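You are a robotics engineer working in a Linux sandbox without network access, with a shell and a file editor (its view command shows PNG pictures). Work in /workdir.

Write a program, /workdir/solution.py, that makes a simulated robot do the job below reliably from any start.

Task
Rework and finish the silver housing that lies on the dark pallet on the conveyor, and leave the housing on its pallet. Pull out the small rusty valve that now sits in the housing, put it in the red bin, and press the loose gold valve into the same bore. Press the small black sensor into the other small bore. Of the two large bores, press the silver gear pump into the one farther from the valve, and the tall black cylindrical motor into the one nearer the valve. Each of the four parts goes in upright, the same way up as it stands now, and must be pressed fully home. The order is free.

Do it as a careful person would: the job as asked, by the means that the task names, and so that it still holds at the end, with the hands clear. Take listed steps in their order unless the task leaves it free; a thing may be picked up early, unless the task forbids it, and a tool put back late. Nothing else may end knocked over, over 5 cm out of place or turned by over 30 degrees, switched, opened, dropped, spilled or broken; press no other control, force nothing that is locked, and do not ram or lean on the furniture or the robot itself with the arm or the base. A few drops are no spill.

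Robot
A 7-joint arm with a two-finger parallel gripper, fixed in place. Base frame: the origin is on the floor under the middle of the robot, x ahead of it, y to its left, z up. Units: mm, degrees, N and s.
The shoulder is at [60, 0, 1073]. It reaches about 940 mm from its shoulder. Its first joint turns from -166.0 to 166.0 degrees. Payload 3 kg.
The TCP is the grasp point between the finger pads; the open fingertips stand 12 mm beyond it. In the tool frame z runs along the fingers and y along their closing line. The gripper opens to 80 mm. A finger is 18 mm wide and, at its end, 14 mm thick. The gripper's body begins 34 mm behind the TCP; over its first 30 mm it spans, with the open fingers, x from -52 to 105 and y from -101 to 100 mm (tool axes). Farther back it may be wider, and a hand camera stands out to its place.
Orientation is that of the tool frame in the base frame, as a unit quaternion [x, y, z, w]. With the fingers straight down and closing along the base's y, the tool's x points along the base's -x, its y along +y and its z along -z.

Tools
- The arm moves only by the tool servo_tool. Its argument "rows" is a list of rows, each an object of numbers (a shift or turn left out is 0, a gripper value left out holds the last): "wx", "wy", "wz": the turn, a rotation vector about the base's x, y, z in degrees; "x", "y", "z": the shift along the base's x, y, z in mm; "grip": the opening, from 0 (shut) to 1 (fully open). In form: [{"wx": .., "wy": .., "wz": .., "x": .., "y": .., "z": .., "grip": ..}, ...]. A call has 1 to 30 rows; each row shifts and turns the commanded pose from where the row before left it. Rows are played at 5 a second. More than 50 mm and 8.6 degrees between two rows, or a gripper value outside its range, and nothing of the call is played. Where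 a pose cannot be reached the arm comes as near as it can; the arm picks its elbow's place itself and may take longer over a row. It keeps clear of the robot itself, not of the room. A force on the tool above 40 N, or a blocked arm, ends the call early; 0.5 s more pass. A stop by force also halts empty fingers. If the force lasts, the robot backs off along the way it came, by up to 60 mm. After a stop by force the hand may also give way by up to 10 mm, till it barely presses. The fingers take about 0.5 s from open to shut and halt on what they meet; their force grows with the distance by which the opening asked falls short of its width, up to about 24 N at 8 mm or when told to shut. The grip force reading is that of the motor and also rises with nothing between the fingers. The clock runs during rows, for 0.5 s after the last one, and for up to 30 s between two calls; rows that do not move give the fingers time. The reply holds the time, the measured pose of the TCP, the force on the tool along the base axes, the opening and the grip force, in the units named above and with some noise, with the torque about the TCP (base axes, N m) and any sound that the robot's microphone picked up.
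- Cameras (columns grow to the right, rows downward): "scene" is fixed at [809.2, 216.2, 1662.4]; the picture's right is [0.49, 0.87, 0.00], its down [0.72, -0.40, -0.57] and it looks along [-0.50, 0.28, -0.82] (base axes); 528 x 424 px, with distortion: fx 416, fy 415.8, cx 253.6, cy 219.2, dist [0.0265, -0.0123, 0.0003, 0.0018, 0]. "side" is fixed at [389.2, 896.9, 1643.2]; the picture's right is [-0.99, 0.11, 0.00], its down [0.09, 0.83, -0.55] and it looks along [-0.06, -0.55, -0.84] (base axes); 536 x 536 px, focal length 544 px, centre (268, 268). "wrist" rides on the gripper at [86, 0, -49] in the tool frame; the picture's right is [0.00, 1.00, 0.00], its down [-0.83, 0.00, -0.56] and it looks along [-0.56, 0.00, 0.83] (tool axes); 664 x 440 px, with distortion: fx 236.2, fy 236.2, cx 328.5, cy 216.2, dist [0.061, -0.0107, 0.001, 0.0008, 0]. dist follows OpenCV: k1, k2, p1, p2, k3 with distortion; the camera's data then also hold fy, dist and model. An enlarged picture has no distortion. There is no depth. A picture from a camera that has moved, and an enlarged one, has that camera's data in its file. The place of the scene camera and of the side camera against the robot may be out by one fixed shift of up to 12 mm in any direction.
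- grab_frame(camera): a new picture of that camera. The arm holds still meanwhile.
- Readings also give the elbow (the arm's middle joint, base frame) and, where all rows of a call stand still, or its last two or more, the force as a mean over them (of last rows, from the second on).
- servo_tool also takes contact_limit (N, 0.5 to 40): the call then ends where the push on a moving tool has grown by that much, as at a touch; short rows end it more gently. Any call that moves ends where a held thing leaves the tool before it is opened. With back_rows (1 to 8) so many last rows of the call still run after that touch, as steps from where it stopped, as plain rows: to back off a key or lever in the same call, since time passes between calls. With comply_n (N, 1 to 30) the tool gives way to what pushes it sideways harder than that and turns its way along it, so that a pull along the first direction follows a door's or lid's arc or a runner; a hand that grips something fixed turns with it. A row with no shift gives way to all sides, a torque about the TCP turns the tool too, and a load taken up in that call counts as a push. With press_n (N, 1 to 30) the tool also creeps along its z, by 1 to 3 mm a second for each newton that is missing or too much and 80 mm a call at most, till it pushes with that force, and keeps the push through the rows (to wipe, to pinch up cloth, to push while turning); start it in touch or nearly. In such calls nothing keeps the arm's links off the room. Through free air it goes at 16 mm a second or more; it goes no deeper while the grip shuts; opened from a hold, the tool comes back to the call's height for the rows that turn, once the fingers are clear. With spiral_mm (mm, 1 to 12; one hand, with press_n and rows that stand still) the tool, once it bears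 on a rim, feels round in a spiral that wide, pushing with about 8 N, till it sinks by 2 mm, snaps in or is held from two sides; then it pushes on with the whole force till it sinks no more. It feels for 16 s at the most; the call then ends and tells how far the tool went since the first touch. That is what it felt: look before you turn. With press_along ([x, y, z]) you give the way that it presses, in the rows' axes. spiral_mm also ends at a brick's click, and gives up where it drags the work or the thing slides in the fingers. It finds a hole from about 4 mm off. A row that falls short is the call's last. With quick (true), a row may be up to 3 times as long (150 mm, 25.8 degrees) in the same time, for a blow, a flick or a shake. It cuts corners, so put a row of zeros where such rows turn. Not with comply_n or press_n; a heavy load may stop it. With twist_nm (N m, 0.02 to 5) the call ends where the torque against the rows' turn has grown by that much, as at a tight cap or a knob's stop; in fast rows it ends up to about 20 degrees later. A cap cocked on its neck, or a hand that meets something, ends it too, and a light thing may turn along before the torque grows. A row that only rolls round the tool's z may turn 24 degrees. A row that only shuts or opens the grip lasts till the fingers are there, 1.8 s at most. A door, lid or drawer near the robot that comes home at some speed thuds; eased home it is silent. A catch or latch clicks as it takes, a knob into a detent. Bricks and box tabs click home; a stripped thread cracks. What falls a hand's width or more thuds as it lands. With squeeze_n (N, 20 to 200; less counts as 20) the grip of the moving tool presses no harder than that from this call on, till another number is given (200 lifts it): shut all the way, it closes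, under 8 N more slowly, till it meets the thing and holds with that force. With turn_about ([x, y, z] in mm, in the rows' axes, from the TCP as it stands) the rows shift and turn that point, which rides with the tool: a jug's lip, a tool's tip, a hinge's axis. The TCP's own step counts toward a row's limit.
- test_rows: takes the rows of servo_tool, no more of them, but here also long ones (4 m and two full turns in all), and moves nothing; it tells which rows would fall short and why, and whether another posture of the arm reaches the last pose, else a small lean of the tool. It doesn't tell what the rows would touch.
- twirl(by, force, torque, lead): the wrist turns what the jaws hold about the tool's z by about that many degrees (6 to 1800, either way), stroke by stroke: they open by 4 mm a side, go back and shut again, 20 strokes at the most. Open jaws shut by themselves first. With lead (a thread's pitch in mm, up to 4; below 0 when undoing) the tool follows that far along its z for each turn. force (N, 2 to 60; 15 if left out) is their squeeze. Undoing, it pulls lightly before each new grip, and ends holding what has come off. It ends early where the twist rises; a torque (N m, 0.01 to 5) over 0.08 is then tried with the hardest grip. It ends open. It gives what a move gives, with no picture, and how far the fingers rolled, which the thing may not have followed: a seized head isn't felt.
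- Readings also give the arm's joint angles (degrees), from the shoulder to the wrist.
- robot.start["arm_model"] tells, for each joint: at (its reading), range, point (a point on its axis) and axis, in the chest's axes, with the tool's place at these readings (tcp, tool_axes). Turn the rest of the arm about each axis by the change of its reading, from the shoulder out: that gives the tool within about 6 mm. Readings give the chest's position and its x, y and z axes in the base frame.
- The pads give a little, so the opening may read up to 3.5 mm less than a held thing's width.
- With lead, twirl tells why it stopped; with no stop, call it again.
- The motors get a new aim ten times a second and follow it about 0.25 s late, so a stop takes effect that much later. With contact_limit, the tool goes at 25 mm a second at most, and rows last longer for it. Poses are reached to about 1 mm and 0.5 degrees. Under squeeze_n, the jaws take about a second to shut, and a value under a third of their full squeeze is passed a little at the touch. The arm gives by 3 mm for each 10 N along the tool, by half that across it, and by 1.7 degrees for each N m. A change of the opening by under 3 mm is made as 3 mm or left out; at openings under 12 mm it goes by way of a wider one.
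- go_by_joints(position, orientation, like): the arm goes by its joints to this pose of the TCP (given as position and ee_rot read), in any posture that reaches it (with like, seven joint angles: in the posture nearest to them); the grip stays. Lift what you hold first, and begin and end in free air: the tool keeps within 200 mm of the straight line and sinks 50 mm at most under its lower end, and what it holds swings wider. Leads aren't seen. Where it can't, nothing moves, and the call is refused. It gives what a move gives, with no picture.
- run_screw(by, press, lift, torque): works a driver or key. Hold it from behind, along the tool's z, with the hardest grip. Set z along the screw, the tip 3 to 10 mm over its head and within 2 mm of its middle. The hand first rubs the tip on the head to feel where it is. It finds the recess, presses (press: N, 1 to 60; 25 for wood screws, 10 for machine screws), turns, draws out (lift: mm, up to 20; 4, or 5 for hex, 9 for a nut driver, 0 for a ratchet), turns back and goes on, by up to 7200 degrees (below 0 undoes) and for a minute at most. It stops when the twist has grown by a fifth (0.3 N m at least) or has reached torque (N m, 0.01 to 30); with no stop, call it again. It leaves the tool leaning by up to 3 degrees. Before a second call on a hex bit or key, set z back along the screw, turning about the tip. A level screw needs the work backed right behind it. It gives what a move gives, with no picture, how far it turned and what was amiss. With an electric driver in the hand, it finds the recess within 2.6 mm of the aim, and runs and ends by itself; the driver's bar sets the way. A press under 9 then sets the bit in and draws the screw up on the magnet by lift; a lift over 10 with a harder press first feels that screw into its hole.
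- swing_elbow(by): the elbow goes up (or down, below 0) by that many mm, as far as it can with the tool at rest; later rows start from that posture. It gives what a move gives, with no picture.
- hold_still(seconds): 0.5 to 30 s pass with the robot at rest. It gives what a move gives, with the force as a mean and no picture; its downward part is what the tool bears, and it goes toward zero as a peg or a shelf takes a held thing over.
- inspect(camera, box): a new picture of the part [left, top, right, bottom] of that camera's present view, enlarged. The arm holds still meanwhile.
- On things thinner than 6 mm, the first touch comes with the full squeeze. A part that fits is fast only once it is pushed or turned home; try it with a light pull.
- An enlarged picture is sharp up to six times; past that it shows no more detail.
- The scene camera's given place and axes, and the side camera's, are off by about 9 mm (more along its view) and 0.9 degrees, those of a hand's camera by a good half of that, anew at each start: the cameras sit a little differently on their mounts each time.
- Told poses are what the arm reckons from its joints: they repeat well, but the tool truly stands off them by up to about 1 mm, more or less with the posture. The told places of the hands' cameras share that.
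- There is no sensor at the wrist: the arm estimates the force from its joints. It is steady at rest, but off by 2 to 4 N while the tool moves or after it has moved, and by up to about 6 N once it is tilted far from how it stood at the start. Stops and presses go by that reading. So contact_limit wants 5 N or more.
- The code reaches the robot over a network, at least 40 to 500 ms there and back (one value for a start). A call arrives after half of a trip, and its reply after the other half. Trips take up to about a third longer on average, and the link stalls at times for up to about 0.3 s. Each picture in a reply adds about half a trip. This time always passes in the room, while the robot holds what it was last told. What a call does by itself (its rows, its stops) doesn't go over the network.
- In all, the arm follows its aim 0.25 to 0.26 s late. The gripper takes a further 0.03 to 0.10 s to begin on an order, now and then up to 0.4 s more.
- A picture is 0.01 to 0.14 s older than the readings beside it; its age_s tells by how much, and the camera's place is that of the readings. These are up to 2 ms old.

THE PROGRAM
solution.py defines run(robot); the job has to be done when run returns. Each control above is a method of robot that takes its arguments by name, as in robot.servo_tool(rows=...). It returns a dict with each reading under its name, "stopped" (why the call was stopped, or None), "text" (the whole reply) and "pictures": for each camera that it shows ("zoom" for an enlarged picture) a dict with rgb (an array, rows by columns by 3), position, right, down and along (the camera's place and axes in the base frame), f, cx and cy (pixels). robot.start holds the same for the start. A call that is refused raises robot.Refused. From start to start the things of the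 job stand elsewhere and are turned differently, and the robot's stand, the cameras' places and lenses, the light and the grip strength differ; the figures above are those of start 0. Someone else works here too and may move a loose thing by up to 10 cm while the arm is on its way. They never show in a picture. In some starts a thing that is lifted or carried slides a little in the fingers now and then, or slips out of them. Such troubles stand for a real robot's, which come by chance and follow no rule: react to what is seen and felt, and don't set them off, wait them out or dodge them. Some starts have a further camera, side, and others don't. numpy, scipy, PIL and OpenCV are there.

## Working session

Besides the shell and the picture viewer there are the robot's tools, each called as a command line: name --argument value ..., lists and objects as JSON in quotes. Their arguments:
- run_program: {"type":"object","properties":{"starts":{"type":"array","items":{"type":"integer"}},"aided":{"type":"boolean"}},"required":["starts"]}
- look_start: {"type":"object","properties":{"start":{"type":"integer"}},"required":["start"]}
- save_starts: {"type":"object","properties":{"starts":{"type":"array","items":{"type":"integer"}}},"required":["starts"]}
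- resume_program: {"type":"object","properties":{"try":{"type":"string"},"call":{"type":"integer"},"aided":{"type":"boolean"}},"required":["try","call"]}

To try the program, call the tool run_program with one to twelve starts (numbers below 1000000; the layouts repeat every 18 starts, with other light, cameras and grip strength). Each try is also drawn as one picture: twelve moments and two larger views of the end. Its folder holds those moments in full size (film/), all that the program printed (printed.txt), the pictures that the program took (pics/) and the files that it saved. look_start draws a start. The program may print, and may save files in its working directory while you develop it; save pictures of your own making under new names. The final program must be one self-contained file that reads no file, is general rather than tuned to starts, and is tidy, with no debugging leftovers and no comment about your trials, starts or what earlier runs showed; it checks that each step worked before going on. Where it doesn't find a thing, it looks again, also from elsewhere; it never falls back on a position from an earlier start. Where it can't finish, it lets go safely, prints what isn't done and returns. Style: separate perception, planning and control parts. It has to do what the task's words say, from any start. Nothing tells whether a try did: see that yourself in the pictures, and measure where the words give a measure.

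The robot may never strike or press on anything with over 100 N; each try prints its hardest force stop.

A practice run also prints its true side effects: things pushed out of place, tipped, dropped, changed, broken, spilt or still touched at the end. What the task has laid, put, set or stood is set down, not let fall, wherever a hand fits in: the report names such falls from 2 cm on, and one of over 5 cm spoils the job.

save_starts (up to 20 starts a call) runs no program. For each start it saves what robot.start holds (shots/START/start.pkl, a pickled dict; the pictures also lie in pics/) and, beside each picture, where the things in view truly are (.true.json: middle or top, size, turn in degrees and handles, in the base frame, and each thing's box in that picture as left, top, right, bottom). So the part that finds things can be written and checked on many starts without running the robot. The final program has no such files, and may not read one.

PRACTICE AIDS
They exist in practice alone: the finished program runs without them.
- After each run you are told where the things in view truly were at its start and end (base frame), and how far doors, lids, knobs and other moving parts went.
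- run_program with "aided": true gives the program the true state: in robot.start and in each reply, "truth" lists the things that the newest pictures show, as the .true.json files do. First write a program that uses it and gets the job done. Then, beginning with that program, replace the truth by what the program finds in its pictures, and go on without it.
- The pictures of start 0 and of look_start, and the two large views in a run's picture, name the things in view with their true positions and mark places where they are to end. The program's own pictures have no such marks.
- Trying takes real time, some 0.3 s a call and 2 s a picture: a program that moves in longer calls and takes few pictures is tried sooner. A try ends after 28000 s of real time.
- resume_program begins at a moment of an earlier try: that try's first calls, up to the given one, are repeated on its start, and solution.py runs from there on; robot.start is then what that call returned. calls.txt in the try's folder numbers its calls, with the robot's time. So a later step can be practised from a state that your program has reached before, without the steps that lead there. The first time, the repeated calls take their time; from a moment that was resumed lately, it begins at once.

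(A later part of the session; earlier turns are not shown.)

```bash
cd /workdir && cat src/b_percept.py
```

```text
# ======================================================================================
# Perception: from pictures to poses
# ======================================================================================

SURE = 0.4                 # edge support from which a pose counts as seen
# How far a fitted pose may stray from its guess: three shifts, then three turns.
STANDING = np.array([3, 3, 0.01, 0.01, 0.01, 8])
LYING = np.array([4, 4, 4, 8, 8, 20])
MOUNT_ERROR = np.array([5, 5, 12, 0.7, 0.7, 0.7])
NO_SHIFT = np.zeros((1, 3))


def nudge(step):
    return pose(step[:3], step[3:6])


def level_shifts(reach, step):
    return block(*[np.arange(-reach, reach + step / 2, step)] * 2, (0,))


def camera_pose(picture):
    result = np.eye(4)
    result[:3] = np.column_stack([picture[key] for key in ("right", "down", "along", "position")])
    return result


def edge_directions(image, blur):
    """The image's edges as a complex field: twice their normal's angle, saturating in size."""
    smooth = cv2.GaussianBlur(image, (0, 0), blur)
    gradient = cv2.Sobel(smooth, cv2.CV_32F, 1, 0) + 1j * cv2.Sobel(smooth, cv2.CV_32F, 0, 1)
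    energy = (np.abs(gradient) ** 2).sum(2)
    floor = max(4 * np.median(energy[energy > 0]) if energy.any() else 0, 0.05 / blur ** 2)
    return ((gradient ** 2).sum(2) / (energy + floor)).astype(np.complex64)


class Lens:
    """A camera's geometry. `mount` corrects its told pose; `blockers` may stand in its way."""

    def __init__(self, picture, told, mount, blockers=()):
        self.size = np.array(picture["rgb"].shape[1::-1])
        self.focal = np.array([picture["f"], picture.get("fy", picture["f"])])
        self.centre = np.array([picture["cx"], picture["cy"]])
        self.distortion = np.array(picture.get("dist", np.zeros(5)), float)
        self.told, self.mount, self.blockers = told, mount, blockers

    @property
    def camera(self):
        return self.told @ self.mount

    @property
    def eye(self):
        return self.camera[:3, 3]

    def project(self, points, mount=None):
        camera = self.camera if mount is None else self.told @ mount
        local = (np.asarray(points, float) - camera[:3, 3]) @ camera[:3, :3]
        x, y = np.moveaxis(np.clip(local[..., :2] / local[..., 2:].clip(1), -1.7, 1.7), -1, 0)
        k1, k2, p1, p2, k3 = self.distortion
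        r2 = x * x + y * y
        radial = 1 + r2 * (k1 + r2 * (k2 + r2 * k3))
        bent = np.stack([x * radial + 2 * p1 * x * y + p2 * (r2 + 2 * x * x),
                         y * radial + p1 * (r2 + 2 * y * y) + 2 * p2 * x * y], -1)
        return self.centre + self.focal * bent

    def on_level(self, pixel, z):
        """The point at height z that shows at this pixel."""
        flat = ((np.array(pixel, float) - self.centre) / self.focal).reshape(1, 1, 2)
        ray = self.camera[:3, :3] @ np.append(cv2.undistortPoints(flat, np.eye(3),
                                                                  self.distortion), 1)
        return self.eye + ray * (z - self.eye[2]) / min(ray[2], -0.1)

    def scale(self, point):
        """Pixels per mm at this point."""
        return self.focal[0] / max((point - self.eye) @ self.camera[:3, 2], 20)

    def shows(self, pixels):
        return ((pixels > 2) & (pixels < self.size - 3)).all(-1)

    def outline(self, shape, frame, others=()):
        """The shape's edge points that show here (shape's frame), their pixels and normals."""
        points, tangents = shape.outline(carry(inverse(frame), self.eye))
        placed = carry(frame, points)
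        pixels = self.project(placed)
        along = self.project(carry(frame, points + 0.1 * tangents)) - pixels
        length = np.linalg.norm(along, axis=1)
        keep = self.shows(pixels) & (length > 0.03 * self.scale(frame[:3, 3]))
        for blocker, place in (*self.blockers, *others):
            back = inverse(place)
            keep &= ~blocker.hides(carry(back, placed), carry(back, self.eye))
        return points[keep], pixels[keep], along[keep, ::-1] * (-1, 1) / length[keep, None]

    def share_in_view(self, shape, frame, others=()):
        whole, _ = shape.outline(carry(inverse(frame), self.eye))
        return len(self.outline(shape, frame, others)[0]) / max(len(whole), 1)


class View(Lens):
    """A picture with the geometry of its camera."""

    def __init__(self, picture, mount, blockers=()):
        super().__init__(picture, camera_pose(picture), mount, blockers)
        self.rgb = picture["rgb"]
        self.tones = np.log(self.rgb.astype(np.float32) + 25)
        self._fields = {}

    @cached_property
    def smooth(self):
        return cv2.GaussianBlur(self.tones, (0, 0), 0.9)

    def edges(self, blur):
        blur = max(0.8, round(2 * blur) / 2)
        if blur not in self._fields:
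            self._fields[blur] = edge_directions(self.tones, blur)
        return self._fields[blur]

    def edges_near(self, pixels, normals, reach):
        """For each pixel the best edge within reach along its normal, and whether there is one."""
        steps = np.arange(-np.ceil(reach) - 1, np.ceil(reach) + 1.1, 0.5)
        profile = 0
        for aside in (-1.5, 0, 1.5):
            start = pixels + aside * normals[:, ::-1] * (-1, 1)
            line = (start[:, None] + steps[:, None] * normals[:, None]).astype(np.float32)
            profile = profile + cv2.remap(self.smooth, line, None, cv2.INTER_LINEAR,
                                          borderMode=cv2.BORDER_REPLICATE) / 3
        slope = 2 * np.linalg.norm(np.gradient(profile, axis=1), axis=2)
        peaks = (slope[:, 1:-1] >= slope[:, :-2]) & (slope[:, 1:-1] > slope[:, 2:])
        merit = peaks * np.sqrt(slope[:, 1:-1]) * np.exp(-0.5 * (steps[1:-1] / reach) ** 2)
        best = merit.argmax(1) + 1
        found = (merit.max(1) > 0) & (slope[np.arange(len(pixels)), best] > 0.03)
        return pixels + steps[best, None] * normals, found

    def level_edges(self, grid):
        """The picture's edges as they lie on a level grid of points, and where that is in view."""
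        pixels = self.project(grid).astype(np.float32)
        cell = self.scale(grid[len(grid) // 2, len(grid) // 2]) * (grid[0, 1, 0] - grid[0, 0, 0])
        image = cv2.GaussianBlur(self.tones, (0, 0), 0.4 * cell) if cell > 1.2 else self.tones
        flat = cv2.remap(image, pixels, None, cv2.INTER_LINEAR, borderMode=cv2.BORDER_REPLICATE)
        shown = self.shows(pixels)
        return edge_directions(flat * shown[..., None], 1.0) * shown, shown

    def red_patches(self):
        """The convex outlines of the red patches, largest first."""
        red, green, blue = np.moveaxis(cv2.blur(self.rgb.astype(np.float32), (3, 3)), 2, 0)
        mask = (red > 1.6 * np.maximum(green, blue) + 10) & (green < 1.35 * blue + 8)
        mask = cv2.morphologyEx(mask.astype(np.uint8), cv2.MORPH_CLOSE, np.ones((7, 7)))
        contours, _ = cv2.findContours(mask, cv2.RETR_EXTERNAL, cv2.CHAIN_APPROX_SIMPLE)
        hulls = [cv2.convexHull(contour)[:, 0].astype(np.float32) for contour in contours]
        return sorted((hull for hull in hulls if cv2.contourArea(hull) > 200),
                      key=cv2.contourArea, reverse=True)


def edge_support(shape, frame, views, others=(), blur=0.2, shifts=NO_SHIFT):
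    """How well the pictures' edges bear out the pose after each shift: 0 by chance, 1 at best."""
    total, count = np.zeros(len(shifts)), 0
    for view in views:
        points, _, normals = view.outline(shape, frame, others)
        pixels = view.project(carry(frame, points) + shifts[:, None])
        column, row = np.moveaxis(np.clip(pixels.round(), 0, view.size - 1).astype(int), -1, 0)
        edges = view.edges(blur * view.scale(frame[:3, 3]))[row, column]
        total += (edges * (normals[:, 0] - 1j * normals[:, 1]) ** 2).real.sum(1)
        count += len(points)
    return total / max(count, 60)


def best_guess(shape, frames, shifts, views, others=(), blur=0.6):
    """Of these poses, each moved by each shift, the one that the pictures bear out best."""
    scores = np.array([edge_support(shape, frame, views, others, blur, shifts) for frame in frames])
    frame, shift = np.unravel_index(scores.argmax(), scores.shape)
    return shifted(frames[frame], shifts[shift])


def fit_edges(shape, views, state, spread, others=(), reaches=(1.5, 1.0, 0.6, 0.4)):
    """Draws the shape's edges onto the pictures' edges, looking ever less far for them.

    `state` makes the shape's pose and a camera mount (None: as it is) of a vector, whose
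    entries are expected to lie within `spread` of zero. Returns the best state.
    """
    vector = np.zeros(len(spread))
    for reach in reaches:
        frame, mount = state(vector)
        matches = []
        for view in views:
            view.mount = view.mount if mount is None else mount
            points, pixels, normals = view.outline(shape, frame, others)
            if len(points):
                scale = view.scale(carry(frame, points.mean(0)))
                targets, found = view.edges_near(pixels, normals, max(reach * scale, 1.2))
                matches.append((view, points[found], targets[found], normals[found] / scale))
        if not matches:
            break

        def misses(trial):
            place, camera = state(trial)
            return np.concatenate([
                ((view.project(carry(place, points), camera) - targets) * normals).sum(1)
                for view, points, targets, normals in matches])

        miss = misses(vector)
        slopes = np.column_stack([(misses(vector + 0.01 * unit) - miss) / 0.01
                                  for unit in np.eye(len(vector))])
        step = np.zeros(len(vector))
        for _ in range(6):
            weighted = slopes.T / (1 + ((miss + slopes @ step) / (0.4 * reach)) ** 2)
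            step = -np.linalg.solve(weighted @ slopes + np.diag(spread ** -2.0),
                                    weighted @ miss + vector * spread ** -2.0)
        vector = vector + step
    return state(vector)


def fit_pose(shape, guess, views, spread, others=(), blur=0.2):
    """The pose near the guess that the pictures show, after its edge support."""
    reaches = np.array([7, 5, 3, 2]) * blur
    frame, _ = fit_edges(shape, views, lambda step: (guess @ nudge(step), None), spread, others,
                         reaches)
    return edge_support(shape, frame, views, others, blur)[0], frame


def match_layers(layers, views, centre, half, yaws, step, count=1, allowed=None):
    """Searches a level square for a pattern of level edges. Gives the best (score, pose) pairs."""
    axis = np.arange(-half, half + step / 2, step)
    grid = np.stack([*np.meshgrid(axis, axis), np.zeros((len(axis),) * 2)], -1) + centre
    size = cv2.getOptimalDFTSize(len(axis) + int(90 / step))
    spectra = []
    for height, _, _ in layers:
        edges, seen = zip(*[view.level_edges(grid + height * UP) for view in views])
        edges = sum(edges) / np.maximum(sum(seen), min(len(views), 1.5))
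        spectra.append(fft2(edges.astype(np.complex64), (size, size)))
    best, best_yaw = np.full(grid.shape[:2], -1.0), np.zeros(grid.shape[:2])
    for yaw in yaws:
        spin, product = np.exp(1j * np.radians(yaw)), 0
        for spectrum, (_, points, tangents) in zip(spectra, layers):
            spots = (points[:, 0] + 1j * points[:, 1]) * spin / step
            kernel = np.zeros((size, size), np.complex64)
            np.add.at(kernel, (spots.imag.round().astype(int), spots.real.round().astype(int)),
                      -((tangents[:, 0] + 1j * tangents[:, 1]) * spin) ** 2)
            product = product + spectrum * fft2(kernel).conj()
        score = ifft2(product).real[:len(axis), :len(axis)]
        best_yaw[score > best] = yaw
        best = np.maximum(best, score)
    best /= sum(len(points) for _, points, _ in layers)
    if allowed is not None:
        best *= allowed(grid.reshape(-1, 3)).reshape(best.shape)
    found = []
    for _ in range(count):
        row, column = np.unravel_index(best.argmax(), best.shape)
        found.append((best[row, column], upright(grid[row, column], best_yaw[row, column])))
        cv2.circle(best, (int(column), int(row)), int(12 / step), -1, -1)
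    return [(score, frame) for score, frame in found if score > 0.1]


def spot_housing(view, height):
    """Scored guesses at the housing in a wide picture."""
    middle = view.on_level(view.centre, height)
    return match_layers(HOUSING.layers(), [view], middle, 500, range(0, 360, 5), 2.0, 2)


def sight_housing(view, guess):
    """The housing's pose as a closer picture from an uncalibrated camera shows it."""
    found = match_layers(HOUSING.layers(), [view], guess[:3, 3], 150, range(0, 360, 3), 1.25)
    frame = found[0][1] if found else guess
    for blur in (0.6, 0.3):
        support, frame = fit_pose(HOUSING, frame, [view], np.array([4, 4, 15, 1, 1, 3]), blur=blur)
    return support, upright(frame[:3, 3], yaw_of(frame))


def calibrate(sightings, housing, mount, height_doubt):
    """The housing's pose and the hand camera's mount that agree best with all sightings.

    A sighting is a view with the pixels at which it shows the housing's corners.
    """
    def state(vector):
        return housing @ nudge(vector), mount @ nudge(vector[6:])

    def misses(vector):
        frame, camera = state(vector)
        corners = carry(frame, HOUSING.rim_corners)
        return np.concatenate([vector / spread] + [
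            (view.project(corners, camera) - pixels).ravel() / view.scale(frame[:3, 3])
            for view, pixels in sightings])

    spread = np.r_[30, 30, height_doubt, 0.01, 0.01, 5, MOUNT_ERROR]
    rough = least_squares(misses, np.zeros(12), loss="soft_l1").x
    views = [view for view, _ in sightings]
    frame, camera = fit_edges(HOUSING, views, lambda step: state(rough + step), spread)
    return edge_support(HOUSING, frame, views, blur=0.3)[0], frame, camera


def spot_standing(part, views, centre, allowed):
    """Scored guesses at the part, standing on a level."""
    layers = [layer for layer in part.shape.layers() if layer[0] > part.height - 25]
    return match_layers(layers, views, centre, 220, range(0, part.period, 10), 1.0, 3, allowed)


def sight_standing(part, guess, views, others):
    frames = [guess @ upright((0, 0, 0), spin) for spin in range(0, part.period, 6)]
    frame = best_guess(part.shape, frames, level_shifts(6, 0.75), views, others)
    fits = [fit_pose(part.shape, frame @ upright((0, 0, 0), spin), views, STANDING, others)
            for spin in (0, 180)]
    return max(fits, key=lambda fit: fit[0])


def sight_held(part, tool, held, view, others):
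    """The part's pose in the tool's frame. It may have slid down or swung between the pads."""
    level = np.cross(tool[:3, 1], UP)
    shifts = np.array([aside * level - down * UP for aside in np.arange(-1.5, 2, 0.75)
                       for down in np.arange(-6, 26, 0.75)])
    frames = [tool @ pose(turn=(0, swing, 0)) @ held for swing in np.arange(-4.5, 5, 1.5)]
    guess = inverse(tool) @ best_guess(part.shape, frames, shifts, [view], others)
    frame, _ = fit_edges(
        part.shape, [view],
        lambda step: (tool @ nudge(step) @ guess @ upright((0, 0, 0), step[6]), None),
        np.array([0.5, 0.3, 0.5, 0.2, 1, 0.2, 5]), others)
    return edge_support(part.shape, frame, [view], others)[0], inverse(tool) @ frame


def spot_bin(view, floor):
    """Poses of the bin, standing at this height, that would show as the picture's red patches."""
    def misfit(state, patch):
        pixels = view.project(carry(upright((*state[:2], floor), state[2]), BIN.corners))
        hull = cv2.convexHull(np.clip(pixels, 0, view.size).astype(np.float32))
        shared, _ = cv2.intersectConvexConvex(hull, patch)
        return 1 - shared / (cv2.contourArea(hull) + cv2.contourArea(patch) - shared)

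    for patch in view.red_patches()[:3]:
        middle = view.on_level((patch.min(0) + patch.max(0)) / 2, floor + 45)[:2]
        starts = [np.array([*middle, yaw]) for yaw in range(0, 360, 45)]
        fits = [minimize(misfit, start, (patch,), "Nelder-Mead", tol=0.2,
                         options={"initial_simplex": start + 15 * np.eye(4, 3)})
                for start in starts]
        best = min(fits, key=lambda fit: fit.fun)
        if best.fun < 0.5:
            yield upright((*best.x[:2], floor), best.x[2])


def sight_bin(guess, view, others=()):
    frames = [guess @ upright((0, 0, 0), end + spin) for end in (0, 180) for spin in (-3, 0, 3)]
    frame = best_guess(BIN, frames, level_shifts(9, 1.5), [view], others, blur=1.5)
    return fit_pose(BIN, frame, [view], STANDING, others, blur=0.6)
```

```bash
cd /workdir && cat src/c_plan.py src/d_control.py
```

```text
# ======================================================================================
# Planning: from poses to grasps, routes and the order of work
# ======================================================================================

SHOULDER_AHEAD = 60.0
SHOULDER_HEIGHT = 1073.0
WRIST_BEHIND = 207.0       # the wrist's bend lies this far behind the TCP ...
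WRIST_ASIDE = 88.0         # ... and this far off the tool's axis
WRIST_REACH = 708.0
TWIST_RANGE = (75.0, 375.0)        # of the tool's azimuth, from the bearing of the arm
ROOMY = 8.0                # a clearance that leaves nothing to wish for
TIGHT = 2.5                # the least clearance that is accepted
TRAVEL_CLEARANCE = 20.0
TILTS = (0, -10, 10, -20, 20, -30, 30, -40, 40)
SPINS = range(0, 360, 15)


def tool_pose(position, azimuth, tilt=0.0, roll=0.0):
    """The tool pointing down with its x along `azimuth`; `tilt` swings it towards its x."""
    result = pose(position)
    turn = Rotation.from_euler("ZXY", (azimuth, roll, -tilt), degrees=True)
    result[:3, :3] = turn.as_matrix() * (1, -1, -1)
    return result


def arm_bearing(position):
    return bearing(position - (SHOULDER_AHEAD, 0, 0))


def tool_state(tool):
    """Position, azimuth, tilt and roll. The azimuth's cut lies where the wrist cannot turn."""
    azimuth, roll, tilt = Rotation.from_matrix(tool[:3, :3] * (1, -1, -1)).as_euler("ZXY", True)
    return np.r_[tool[:3, 3], wrap(azimuth, arm_bearing(tool[:3, 3]) + 45), -tilt, roll]


def blend(start, end, step, turn_step, eased=False):
    """Poses that lead from one to the other by steps of at most that size."""
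    first, last = tool_state(start), tool_state(end)
    steps = max(gap(start, end) / step, np.abs(last - first)[3:].sum() / turn_step, 1)
    count = int(np.ceil(steps * (np.pi / 2 if eased and steps > 1 else 1)))
    shares = np.arange(1, count + 1) / count
    shares = (1 - np.cos(np.pi * shares)) / 2 if eased else shares
    return [tool_pose(state[:3], *state[3:]) for state in first + np.outer(shares, last - first)]


def in_reach(tool):
    axis = tool[:3, 2]
    wrist = tool[:3, 3] - WRIST_BEHIND * axis - (SHOULDER_AHEAD, 0, SHOULDER_HEIGHT)
    along = wrist @ axis
    stretch = np.hypot(along, np.linalg.norm(wrist - along * axis) - WRIST_ASIDE)
    twist = wrap(bearing(tool[:3, 1]) + 90 - arm_bearing(tool[:3, 3]), 45)
    return stretch < WRIST_REACH and TWIST_RANGE[0] < twist < TWIST_RANGE[1]


def tip_depth(tool):
    """How far the fingertips reach below the TCP."""
    return FINGERTIP * -tool[2, 2] + FINGER_HALF_WIDTH * abs(tool[2, 0])


@lru_cache(None)
def hand_points(opening):
    """Points all over the hand, and how many of the first of them are the fingers'."""
    finger_points = surface_points(fingers(opening), 4)
    points = [finger_points, surface_points(HAND_BODY, 7), surface_points(WRIST, 15)]
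    return np.vstack(points), len(finger_points)


class Obstacles:
    """Measures from points to a set of columns."""

    def __init__(self, columns):
        rows = [(*column.frame[:2, 3], *column.frame[:2, 0], *column.half, column.rounding,
                 column.top, column.bottom) for column in columns]
        self.table = np.array(rows, np.float32).T[..., None]

    def offsets(self, points):
        """For each column and point: how far it lies beside, and above or below, the column."""
        x, y, cos, sin, half_x, half_y, rounding, top, bottom = self.table
        points = points.astype(np.float32)
        east, north = points[:, 0] - x, points[:, 1] - y
        along = np.abs(cos * east + sin * north) - half_x
        across = np.abs(cos * north - sin * east) - half_y
        return (self._distance(along, across) - rounding,
                np.maximum(points[:, 2] - top, bottom - points[:, 2]))

    @staticmethod
    def _distance(first, second):
        outside = np.sqrt(np.maximum(first, 0) ** 2 + np.maximum(second, 0) ** 2)
        return outside + np.minimum(np.maximum(first, second), 0)

    def distances(self, points):
        return self._distance(*self.offsets(points)).min(0)

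    def lift(self, points, clearance):
        """How far the points have to rise to pass with this clearance."""
        aside, above = self.offsets(points)
        return float(np.where(aside < clearance, clearance - above, 0).max(initial=0))


class Stances:
    """Rates poses of the open hand about a part: the lower the cost, the better."""

    def __init__(self, world, part, opening):
        self.obstacles = Obstacles(world.obstacles(but=part) + world.machinery())
        self.part, self.conveyor = part, world.conveyor
        self.points, self.finger_count = hand_points(opening)
        self._costs = {}

    def cost(self, tool, frame):
        key = (np.round(tool[:3] * (100, 100, 100, 2)) + 0).tobytes()
        if key not in self._costs:
            self._costs[key] = self._rate(tool, frame)
        return self._costs[key]

    def _rate(self, tool, frame):
        carry_height = self.conveyor[2, 3] + RIM_HEIGHT + 30 + tool[2, 3] - frame[2, 3]
        if not (in_reach(tool) and in_reach(at_height(tool, carry_height))):
            return np.inf
        points = carry(tool, self.points)
        tips = points[:self.finger_count, 2]
        tips[:] = np.maximum(tips, tips.min() + ROOMY)      # they are meant to end near the ground
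        clearance = min(self.obstacles.distances(points).min(), ROOMY)
        if self.part is not None:
            own = Obstacles([footprint(self.part, frame)])
            clearance = min(clearance, own.distances(points[self.finger_count:]).min() + 3)
        if clearance < TIGHT:
            return np.inf
        camera_aside = abs(wrap(bearing(tool[:3, 1]) + 180 - yaw_of(self.conveyor)))
        return ROOMY - clearance + 0.003 * camera_aside


@dataclass(frozen=True)
class Grasp:
    tool: np.ndarray
    held: np.ndarray       # the part's pose in the tool's frame
    width: float
    opening: float
    cost: float = 0.0


@dataclass(frozen=True)
class Move:
    grasp: Grasp
    target: np.ndarray     # the part's pose at the end
    cost: float

    @property
    def release(self):
        return self.target @ inverse(self.grasp.held)


def grasps(part, frame):
    """Ways to take a standing part by its head."""
    opening = min(round(2 * part.radius + 12), FULL_OPENING)
    for closing, tilt, (rank, tips) in itertools.product(part.closings, TILTS,
                                                         enumerate(part.tip_heights)):
        tool = tool_pose(frame[:3, 3], yaw_of(frame) + closing + 90, tilt)
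        tool = shifted(tool, UP * (tips + tip_depth(tool)))
        yield Grasp(tool, inverse(tool) @ frame, part.width, opening, 0.06 * abs(tilt) + rank)


def spun(frame, position):
    """The pose moved to this place and turned about the vertical in steps."""
    turned = shifted(frame, -frame[:3, 3])
    return [upright(position, spin) @ turned for spin in SPINS]


def seat_targets(world, part, frame):
    position = world.seat(world.bores[part])[:3, 3]
    return [(target, 0.0) for target in spun(upright(position, yaw_of(frame)), position)]


def bin_targets(world, part, frame):
    """Poses on the bin's floor, and a little over it in case the hand cannot get down."""
    corners = carry(frame, part.shape.corners) - frame[:3, 3]
    middle = np.linalg.norm(corners.mean(0)[:2])
    spots = block((-45, -25, 0, 25) if middle < 10 else (-25, 0, 25), (-12, 0, 12), (0, 6, 14, 28))
    return [(shifted(target, -(target @ inverse(frame))[:3, :3] @ corners.mean(0) * (1, 1, 0)),
             0.7 * spot[2] + 0.01 * np.linalg.norm(spot[:2]))
            for spot in spots
            for target in spun(frame, carry(world.bin, spot + UP * (BIN_FLOOR - corners[:, 2].min())))]


def pallet_targets(world, part, frame):
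    """Free spots on the pallet for a standing part."""
    spots = carry(world.conveyor, block(range(-100, 101, 20), (-100, 100), (0,)))
    room = Obstacles(world.obstacles(but=part)[1:]).offsets(spots)
    room = np.where(room[1] < -1, room[0], np.inf).min(0) - part.radius
    return [(target, 0.002 * np.linalg.norm(spot - frame[:3, 3]))
            for spot in spots[room > 1] for target in spun(upright(spot, yaw_of(frame)), spot)]


def job_targets(world, part, frame):
    return (bin_targets if part is OLD_VALVE else seat_targets)(world, part, frame)


def moves(world, part, options, targets, in_hand=False):
    """The ways to bring a part to one of the targets by one of the grasps, cheapest first."""
    stances = lru_cache(None)(lambda opening: Stances(world, part, opening))
    frames, penalties = map(np.array, zip(*targets)) if targets else (np.zeros((0, 4, 4)), 0)
    queue = []
    for number, grasp in enumerate(options):
        source = grasp.tool @ grasp.held
        pick = 0 if in_hand else stances(grasp.opening).cost(grasp.tool, source)
        if pick < np.inf:
            cosines = ((frames[:, :3, :3] * source[:3, :3]).sum((1, 2)) - 1) / 2
            least = grasp.cost + pick + penalties + 0.5 * np.arccos(cosines.clip(-1, 1))
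            queue += [(cost, False, number, index, grasp) for index, cost in enumerate(least)]
    heapq.heapify(queue)
    while queue:
        cost, rated, number, index, grasp = heapq.heappop(queue)
        move = Move(grasp, frames[index], cost)
        if rated:
            yield move
        elif (place := stances(grasp.opening).cost(move.release, move.target)) < np.inf:
            twist = abs(tool_state(move.release)[3] - tool_state(grasp.tool)[3])
            heapq.heappush(queue, (cost + place + 0.003 * twist, True, number, index, grasp))


def job_moves(world, part):
    frame = world.parts[part]
    return moves(world, part, grasps(part, frame), job_targets(world, part, frame))


def next_part(world, waiting):
    """The part to begin with so that the hand has room for all of them."""
    @lru_cache(None)
    def cost(part, before):
        parts = {other: world.seat(world.bores[other]) if other in before else frame
                 for other, frame in world.parts.items()
                 if not (other is OLD_VALVE and other in before)}
        move = next(job_moves(replace(world, parts=parts), part), None)
        return 100 if move is None else move.cost

    best_total, best = np.inf, waiting[0]
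    for order in itertools.permutations(waiting):
        if OLD_VALVE in order and VALVE in order[:order.index(OLD_VALVE)]:
            continue
        total = 0
        for position, part in enumerate(order):
            total += max(cost(part, frozenset(order[:position])) - 4, 0)
            if total > best_total - 1:
                break
        else:
            best_total, best = total, order[0]
    return best


def travel_obstacles(world, load):
    """An empty hand keeps above whatever may stand on the pallet; a load passes what is known."""
    if load is not None:
        return Obstacles(world.obstacles())
    tallest = SEAT_HEIGHT + MOTOR.height
    return Obstacles(world.obstacles() + [slab(world.conveyor, (-150, 150), (-150, 150), tallest)])


def route(world, start, goal, load=None):
    """Waypoints up from the start and across to a pose over the goal.

    `load` gives the points of a held part in the tool's frame.
    """
    points = hand_points(FULL_OPENING)[0][::3]
    points = points if load is None else np.vstack([points, load])
    below, machinery = travel_obstacles(world, load), Obstacles(world.machinery())
    line = world.conveyor
    first, last = tool_state(start), tool_state(goal)
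    detour = carry(line, (carry(inverse(line), first[:3])[0], -70, first[2] - line[2, 3]))
    halfway = carry(line, (carry(inverse(line), last[:3])[0], -40, last[2] - line[2, 3]))
    options = []
    for vias in ([], [tool_pose(halfway, (first[3] + last[3]) / 2)], [tool_pose(detour, first[3])]):
        legs = [start, *vias, goal]
        path = [start] + [tool for one, other in zip(legs, legs[1:])
                          for tool in blend(one, other, 20, 12)]
        height = max([tool[2, 3] + lift for tool in path
                      if (lift := below.lift(carry(tool, points), TRAVEL_CLEARANCE)) > 0], default=0)
        path, legs = ([at_height(tool, max(tool[2, 3], height)) for tool in poses]
                      for poses in (path, legs))
        intrusion = sum(max(0, -machinery.distances(carry(tool, points)).min()) for tool in path)
        if intrusion == 0:
            return legs
        options.append((intrusion, legs))
    return min(options, key=lambda option: option[0])[1]


def viewing_pose(world, target, side, distance, slant, tilt=0.0):
    """The hand camera at this distance from the target, `side` degrees round from the robot's side.

    Gives None where the hand cannot go.
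    """
    azimuth = yaw_of(world.conveyor) - 90 + side
    eye = carry(upright(target, azimuth) @ pose(turn=(0, slant, 0)), distance * UP)
    tool = tool_pose(eye, azimuth, tilt) @ pose(-HAND_CAMERA)
    points = hand_points(FULL_OPENING)[0]
    lift = travel_obstacles(world, None).lift(carry(tool, points), TRAVEL_CLEARANCE)
    tool = shifted(tool, lift * UP)
    free = Obstacles(world.machinery()).distances(carry(tool, points)).min() > TIGHT
    return tool if free and in_reach(tool) else None


def viewing_poses(world, target, sides, distance, slant):
    """A pose for each side from which the target can be looked at."""
    poses = []
    for side in sides:
        choices = (viewing_pose(world, target, side, distance, slant, tilt) for tilt in (0, -20, 15))
        poses += itertools.islice((tool for tool in choices if tool is not None), 1)
    return poses


def calibration_poses(world):
    """Views of the housing that differ in twist, tilt and distance."""
    middle = carry(world.housing, RIM_HEIGHT * UP)
    poses = [viewing_pose(world, middle, *view) for view in (
        (0, 280, 22, 0), (0, 240, 45, -25), (0, 220, 10, 15), (-60, 220, 25, 0), (45, 240, 40, -15),
        (90, 210, 25, 0), (150, 210, 20, 0))]
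    return [tool for tool in poses if tool is not None]


def lookouts(tool):
    """Poses near the start, drawn in towards the robot, that change what all cameras see."""
    state = tool_state(tool)
    for swing in (0, -30, 30):
        frame = upright((SHOULDER_AHEAD, 0, 0), arm_bearing(state[:3]) + swing)
        yield tool_pose(carry(frame, (370, 0, state[2])), yaw_of(frame) + 180, -15)


def pressing_pose(world, part, point, like):
    """The pose in which the shut fingertips touch this point from above, turned nearly as `like`."""
    stances, azimuth = Stances(world, part, 0), tool_state(like)[3]
    frame = shifted(upright(point), -(part.height if part else 0) * UP)
    options = []
    for spin, tilt in itertools.product(SPINS, TILTS):
        tool = tool_pose(point, azimuth + spin, tilt)
        tool = tool @ pose((FINGER_HALF_WIDTH * np.sign(tilt), 0, -FINGERTIP))
        options.append((0.1 * abs(tilt) + 0.01 * abs(wrap(spin)), tool))
    best_cost, best = np.inf, None
    for cost, tool in sorted(options, key=lambda option: option[0]):
        if cost < best_cost and (cost := cost + stances.cost(tool, frame)) < best_cost:
            best_cost, best = cost, tool
    return best


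# ======================================================================================
# Control: the arm, the gripper and the cameras
# ======================================================================================

MOST_ROWS = 30
TOUCH = 8.0
PRESS = 26.0


def rows_along(poses):
    names = ("x", "y", "z", "wx", "wy", "wz")
    return [dict(zip(names, map(float, (*(end - start)[:3, 3], *turn_between(start, end)))))
            for start, end in zip(poses, poses[1:])]


class Arm:
    """Moves the tool. Each move starts from the measured pose, so that errors do not add up."""

    def __init__(self, robot):
        self.robot, self.reading = robot, robot.start

    @property
    def pose(self):
        result = pose(self.reading["position"])
        result[:3, :3] = Rotation.from_quat(self.reading["ee_rot"]).as_matrix()
        return result

    @property
    def opening(self):
        return self.reading["width"]

    def _play(self, rows, **options):
        """Plays the rows and tells why they were stopped, if they were."""
        for first in range(0, len(rows), MOST_ROWS):
            self.reading = self.robot.servo_tool(rows=rows[first:first + MOST_ROWS], **options)
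            if self.reading["stopped"]:
                break
        return self.reading["stopped"]

    def can_follow(self, waypoints):
        poses = [self.pose]
        for waypoint in waypoints:
            poses += blend(poses[-1], waypoint, 400, 60)
        return "fall short" not in self.robot.test_rows(rows=rows_along(poses)[:MOST_ROWS])["text"]

    def move(self, goal, step=35.0, tolerance=3.0):
        """Goes through free air until the goal is reached within the tolerance."""
        for _ in range(4):
            turn = np.linalg.norm(turn_between(self.pose, goal))
            if gap(self.pose, goal) < tolerance and turn < 0.6 * tolerance:
                return
            poses = [self.pose, *blend(self.pose, goal, step, 7.5, eased=True)]
            if stop := self._play(rows_along(poses)):
                raise Setback(f"a move was stopped: {stop}")
        if gap(self.pose, goal) > 6:
            raise Setback("the arm does not reach where it has to go")

    def feel(self, goal, force=TOUCH, step=2.0):
        """Goes slowly towards the goal. Tells whether it met that much resistance on the way."""
        poses = [self.pose, *blend(self.pose, goal, step, 2)]
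        stop = self._play(rows_along(poses), contact_limit=force)
        if stop and "left the tool" in stop:
            raise Setback("the part left the fingers")
        return bool(stop)

    def grip(self, opening):
        self._play([{"grip": opening / FULL_OPENING}])


@lru_cache(None)
def hand_shape(opening):
    return Shape(*fingers(opening + 1), HAND_BODY[0], spacing=100)


class Cameras:
    """Takes pictures and knows where they were taken from."""

    def __init__(self, robot, arm):
        self.robot, self.arm = robot, arm
        self.first = robot.start["pictures"]
        self.on_tool = inverse(arm.pose) @ camera_pose(self.first["wrist"])
        self.mount = np.eye(4)

    def lens(self, name="wrist", tool=None):
        """The camera's geometry, with the tool where it is or at this pose."""
        tool = self.arm.pose if tool is None else tool
        blockers = [(hand_shape(round(self.arm.opening)), tool)]
        if name == "wrist":
            return Lens(self.first[name], tool @ self.on_tool, self.mount, blockers)
        return Lens(self.first[name], camera_pose(self.first[name]), np.eye(4), blockers)

    def wide(self, name="wrist"):
        lens = self.lens(name)
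        return View(self.robot.grab_frame(camera=name)["pictures"][name], lens.mount, lens.blockers)

    def close_up(self, points, margin, name="wrist"):
        """An enlarged picture of these points with so many mm around them."""
        lens = self.lens(name)
        pixels = lens.project(points)
        low, high = pixels.min(0), pixels.max(0)
        border = margin * lens.scale(points.mean(0))
        size = np.clip(high - low + 2 * border, lens.size / 6, lens.size)
        corner = np.clip((low + high - size) / 2, 0, lens.size - size)
        reply = self.robot.inspect(camera=name, box=[int(side) for side in (*corner, *corner + size)])
        return View(reply["pictures"]["zoom"], lens.mount, lens.blockers)
```

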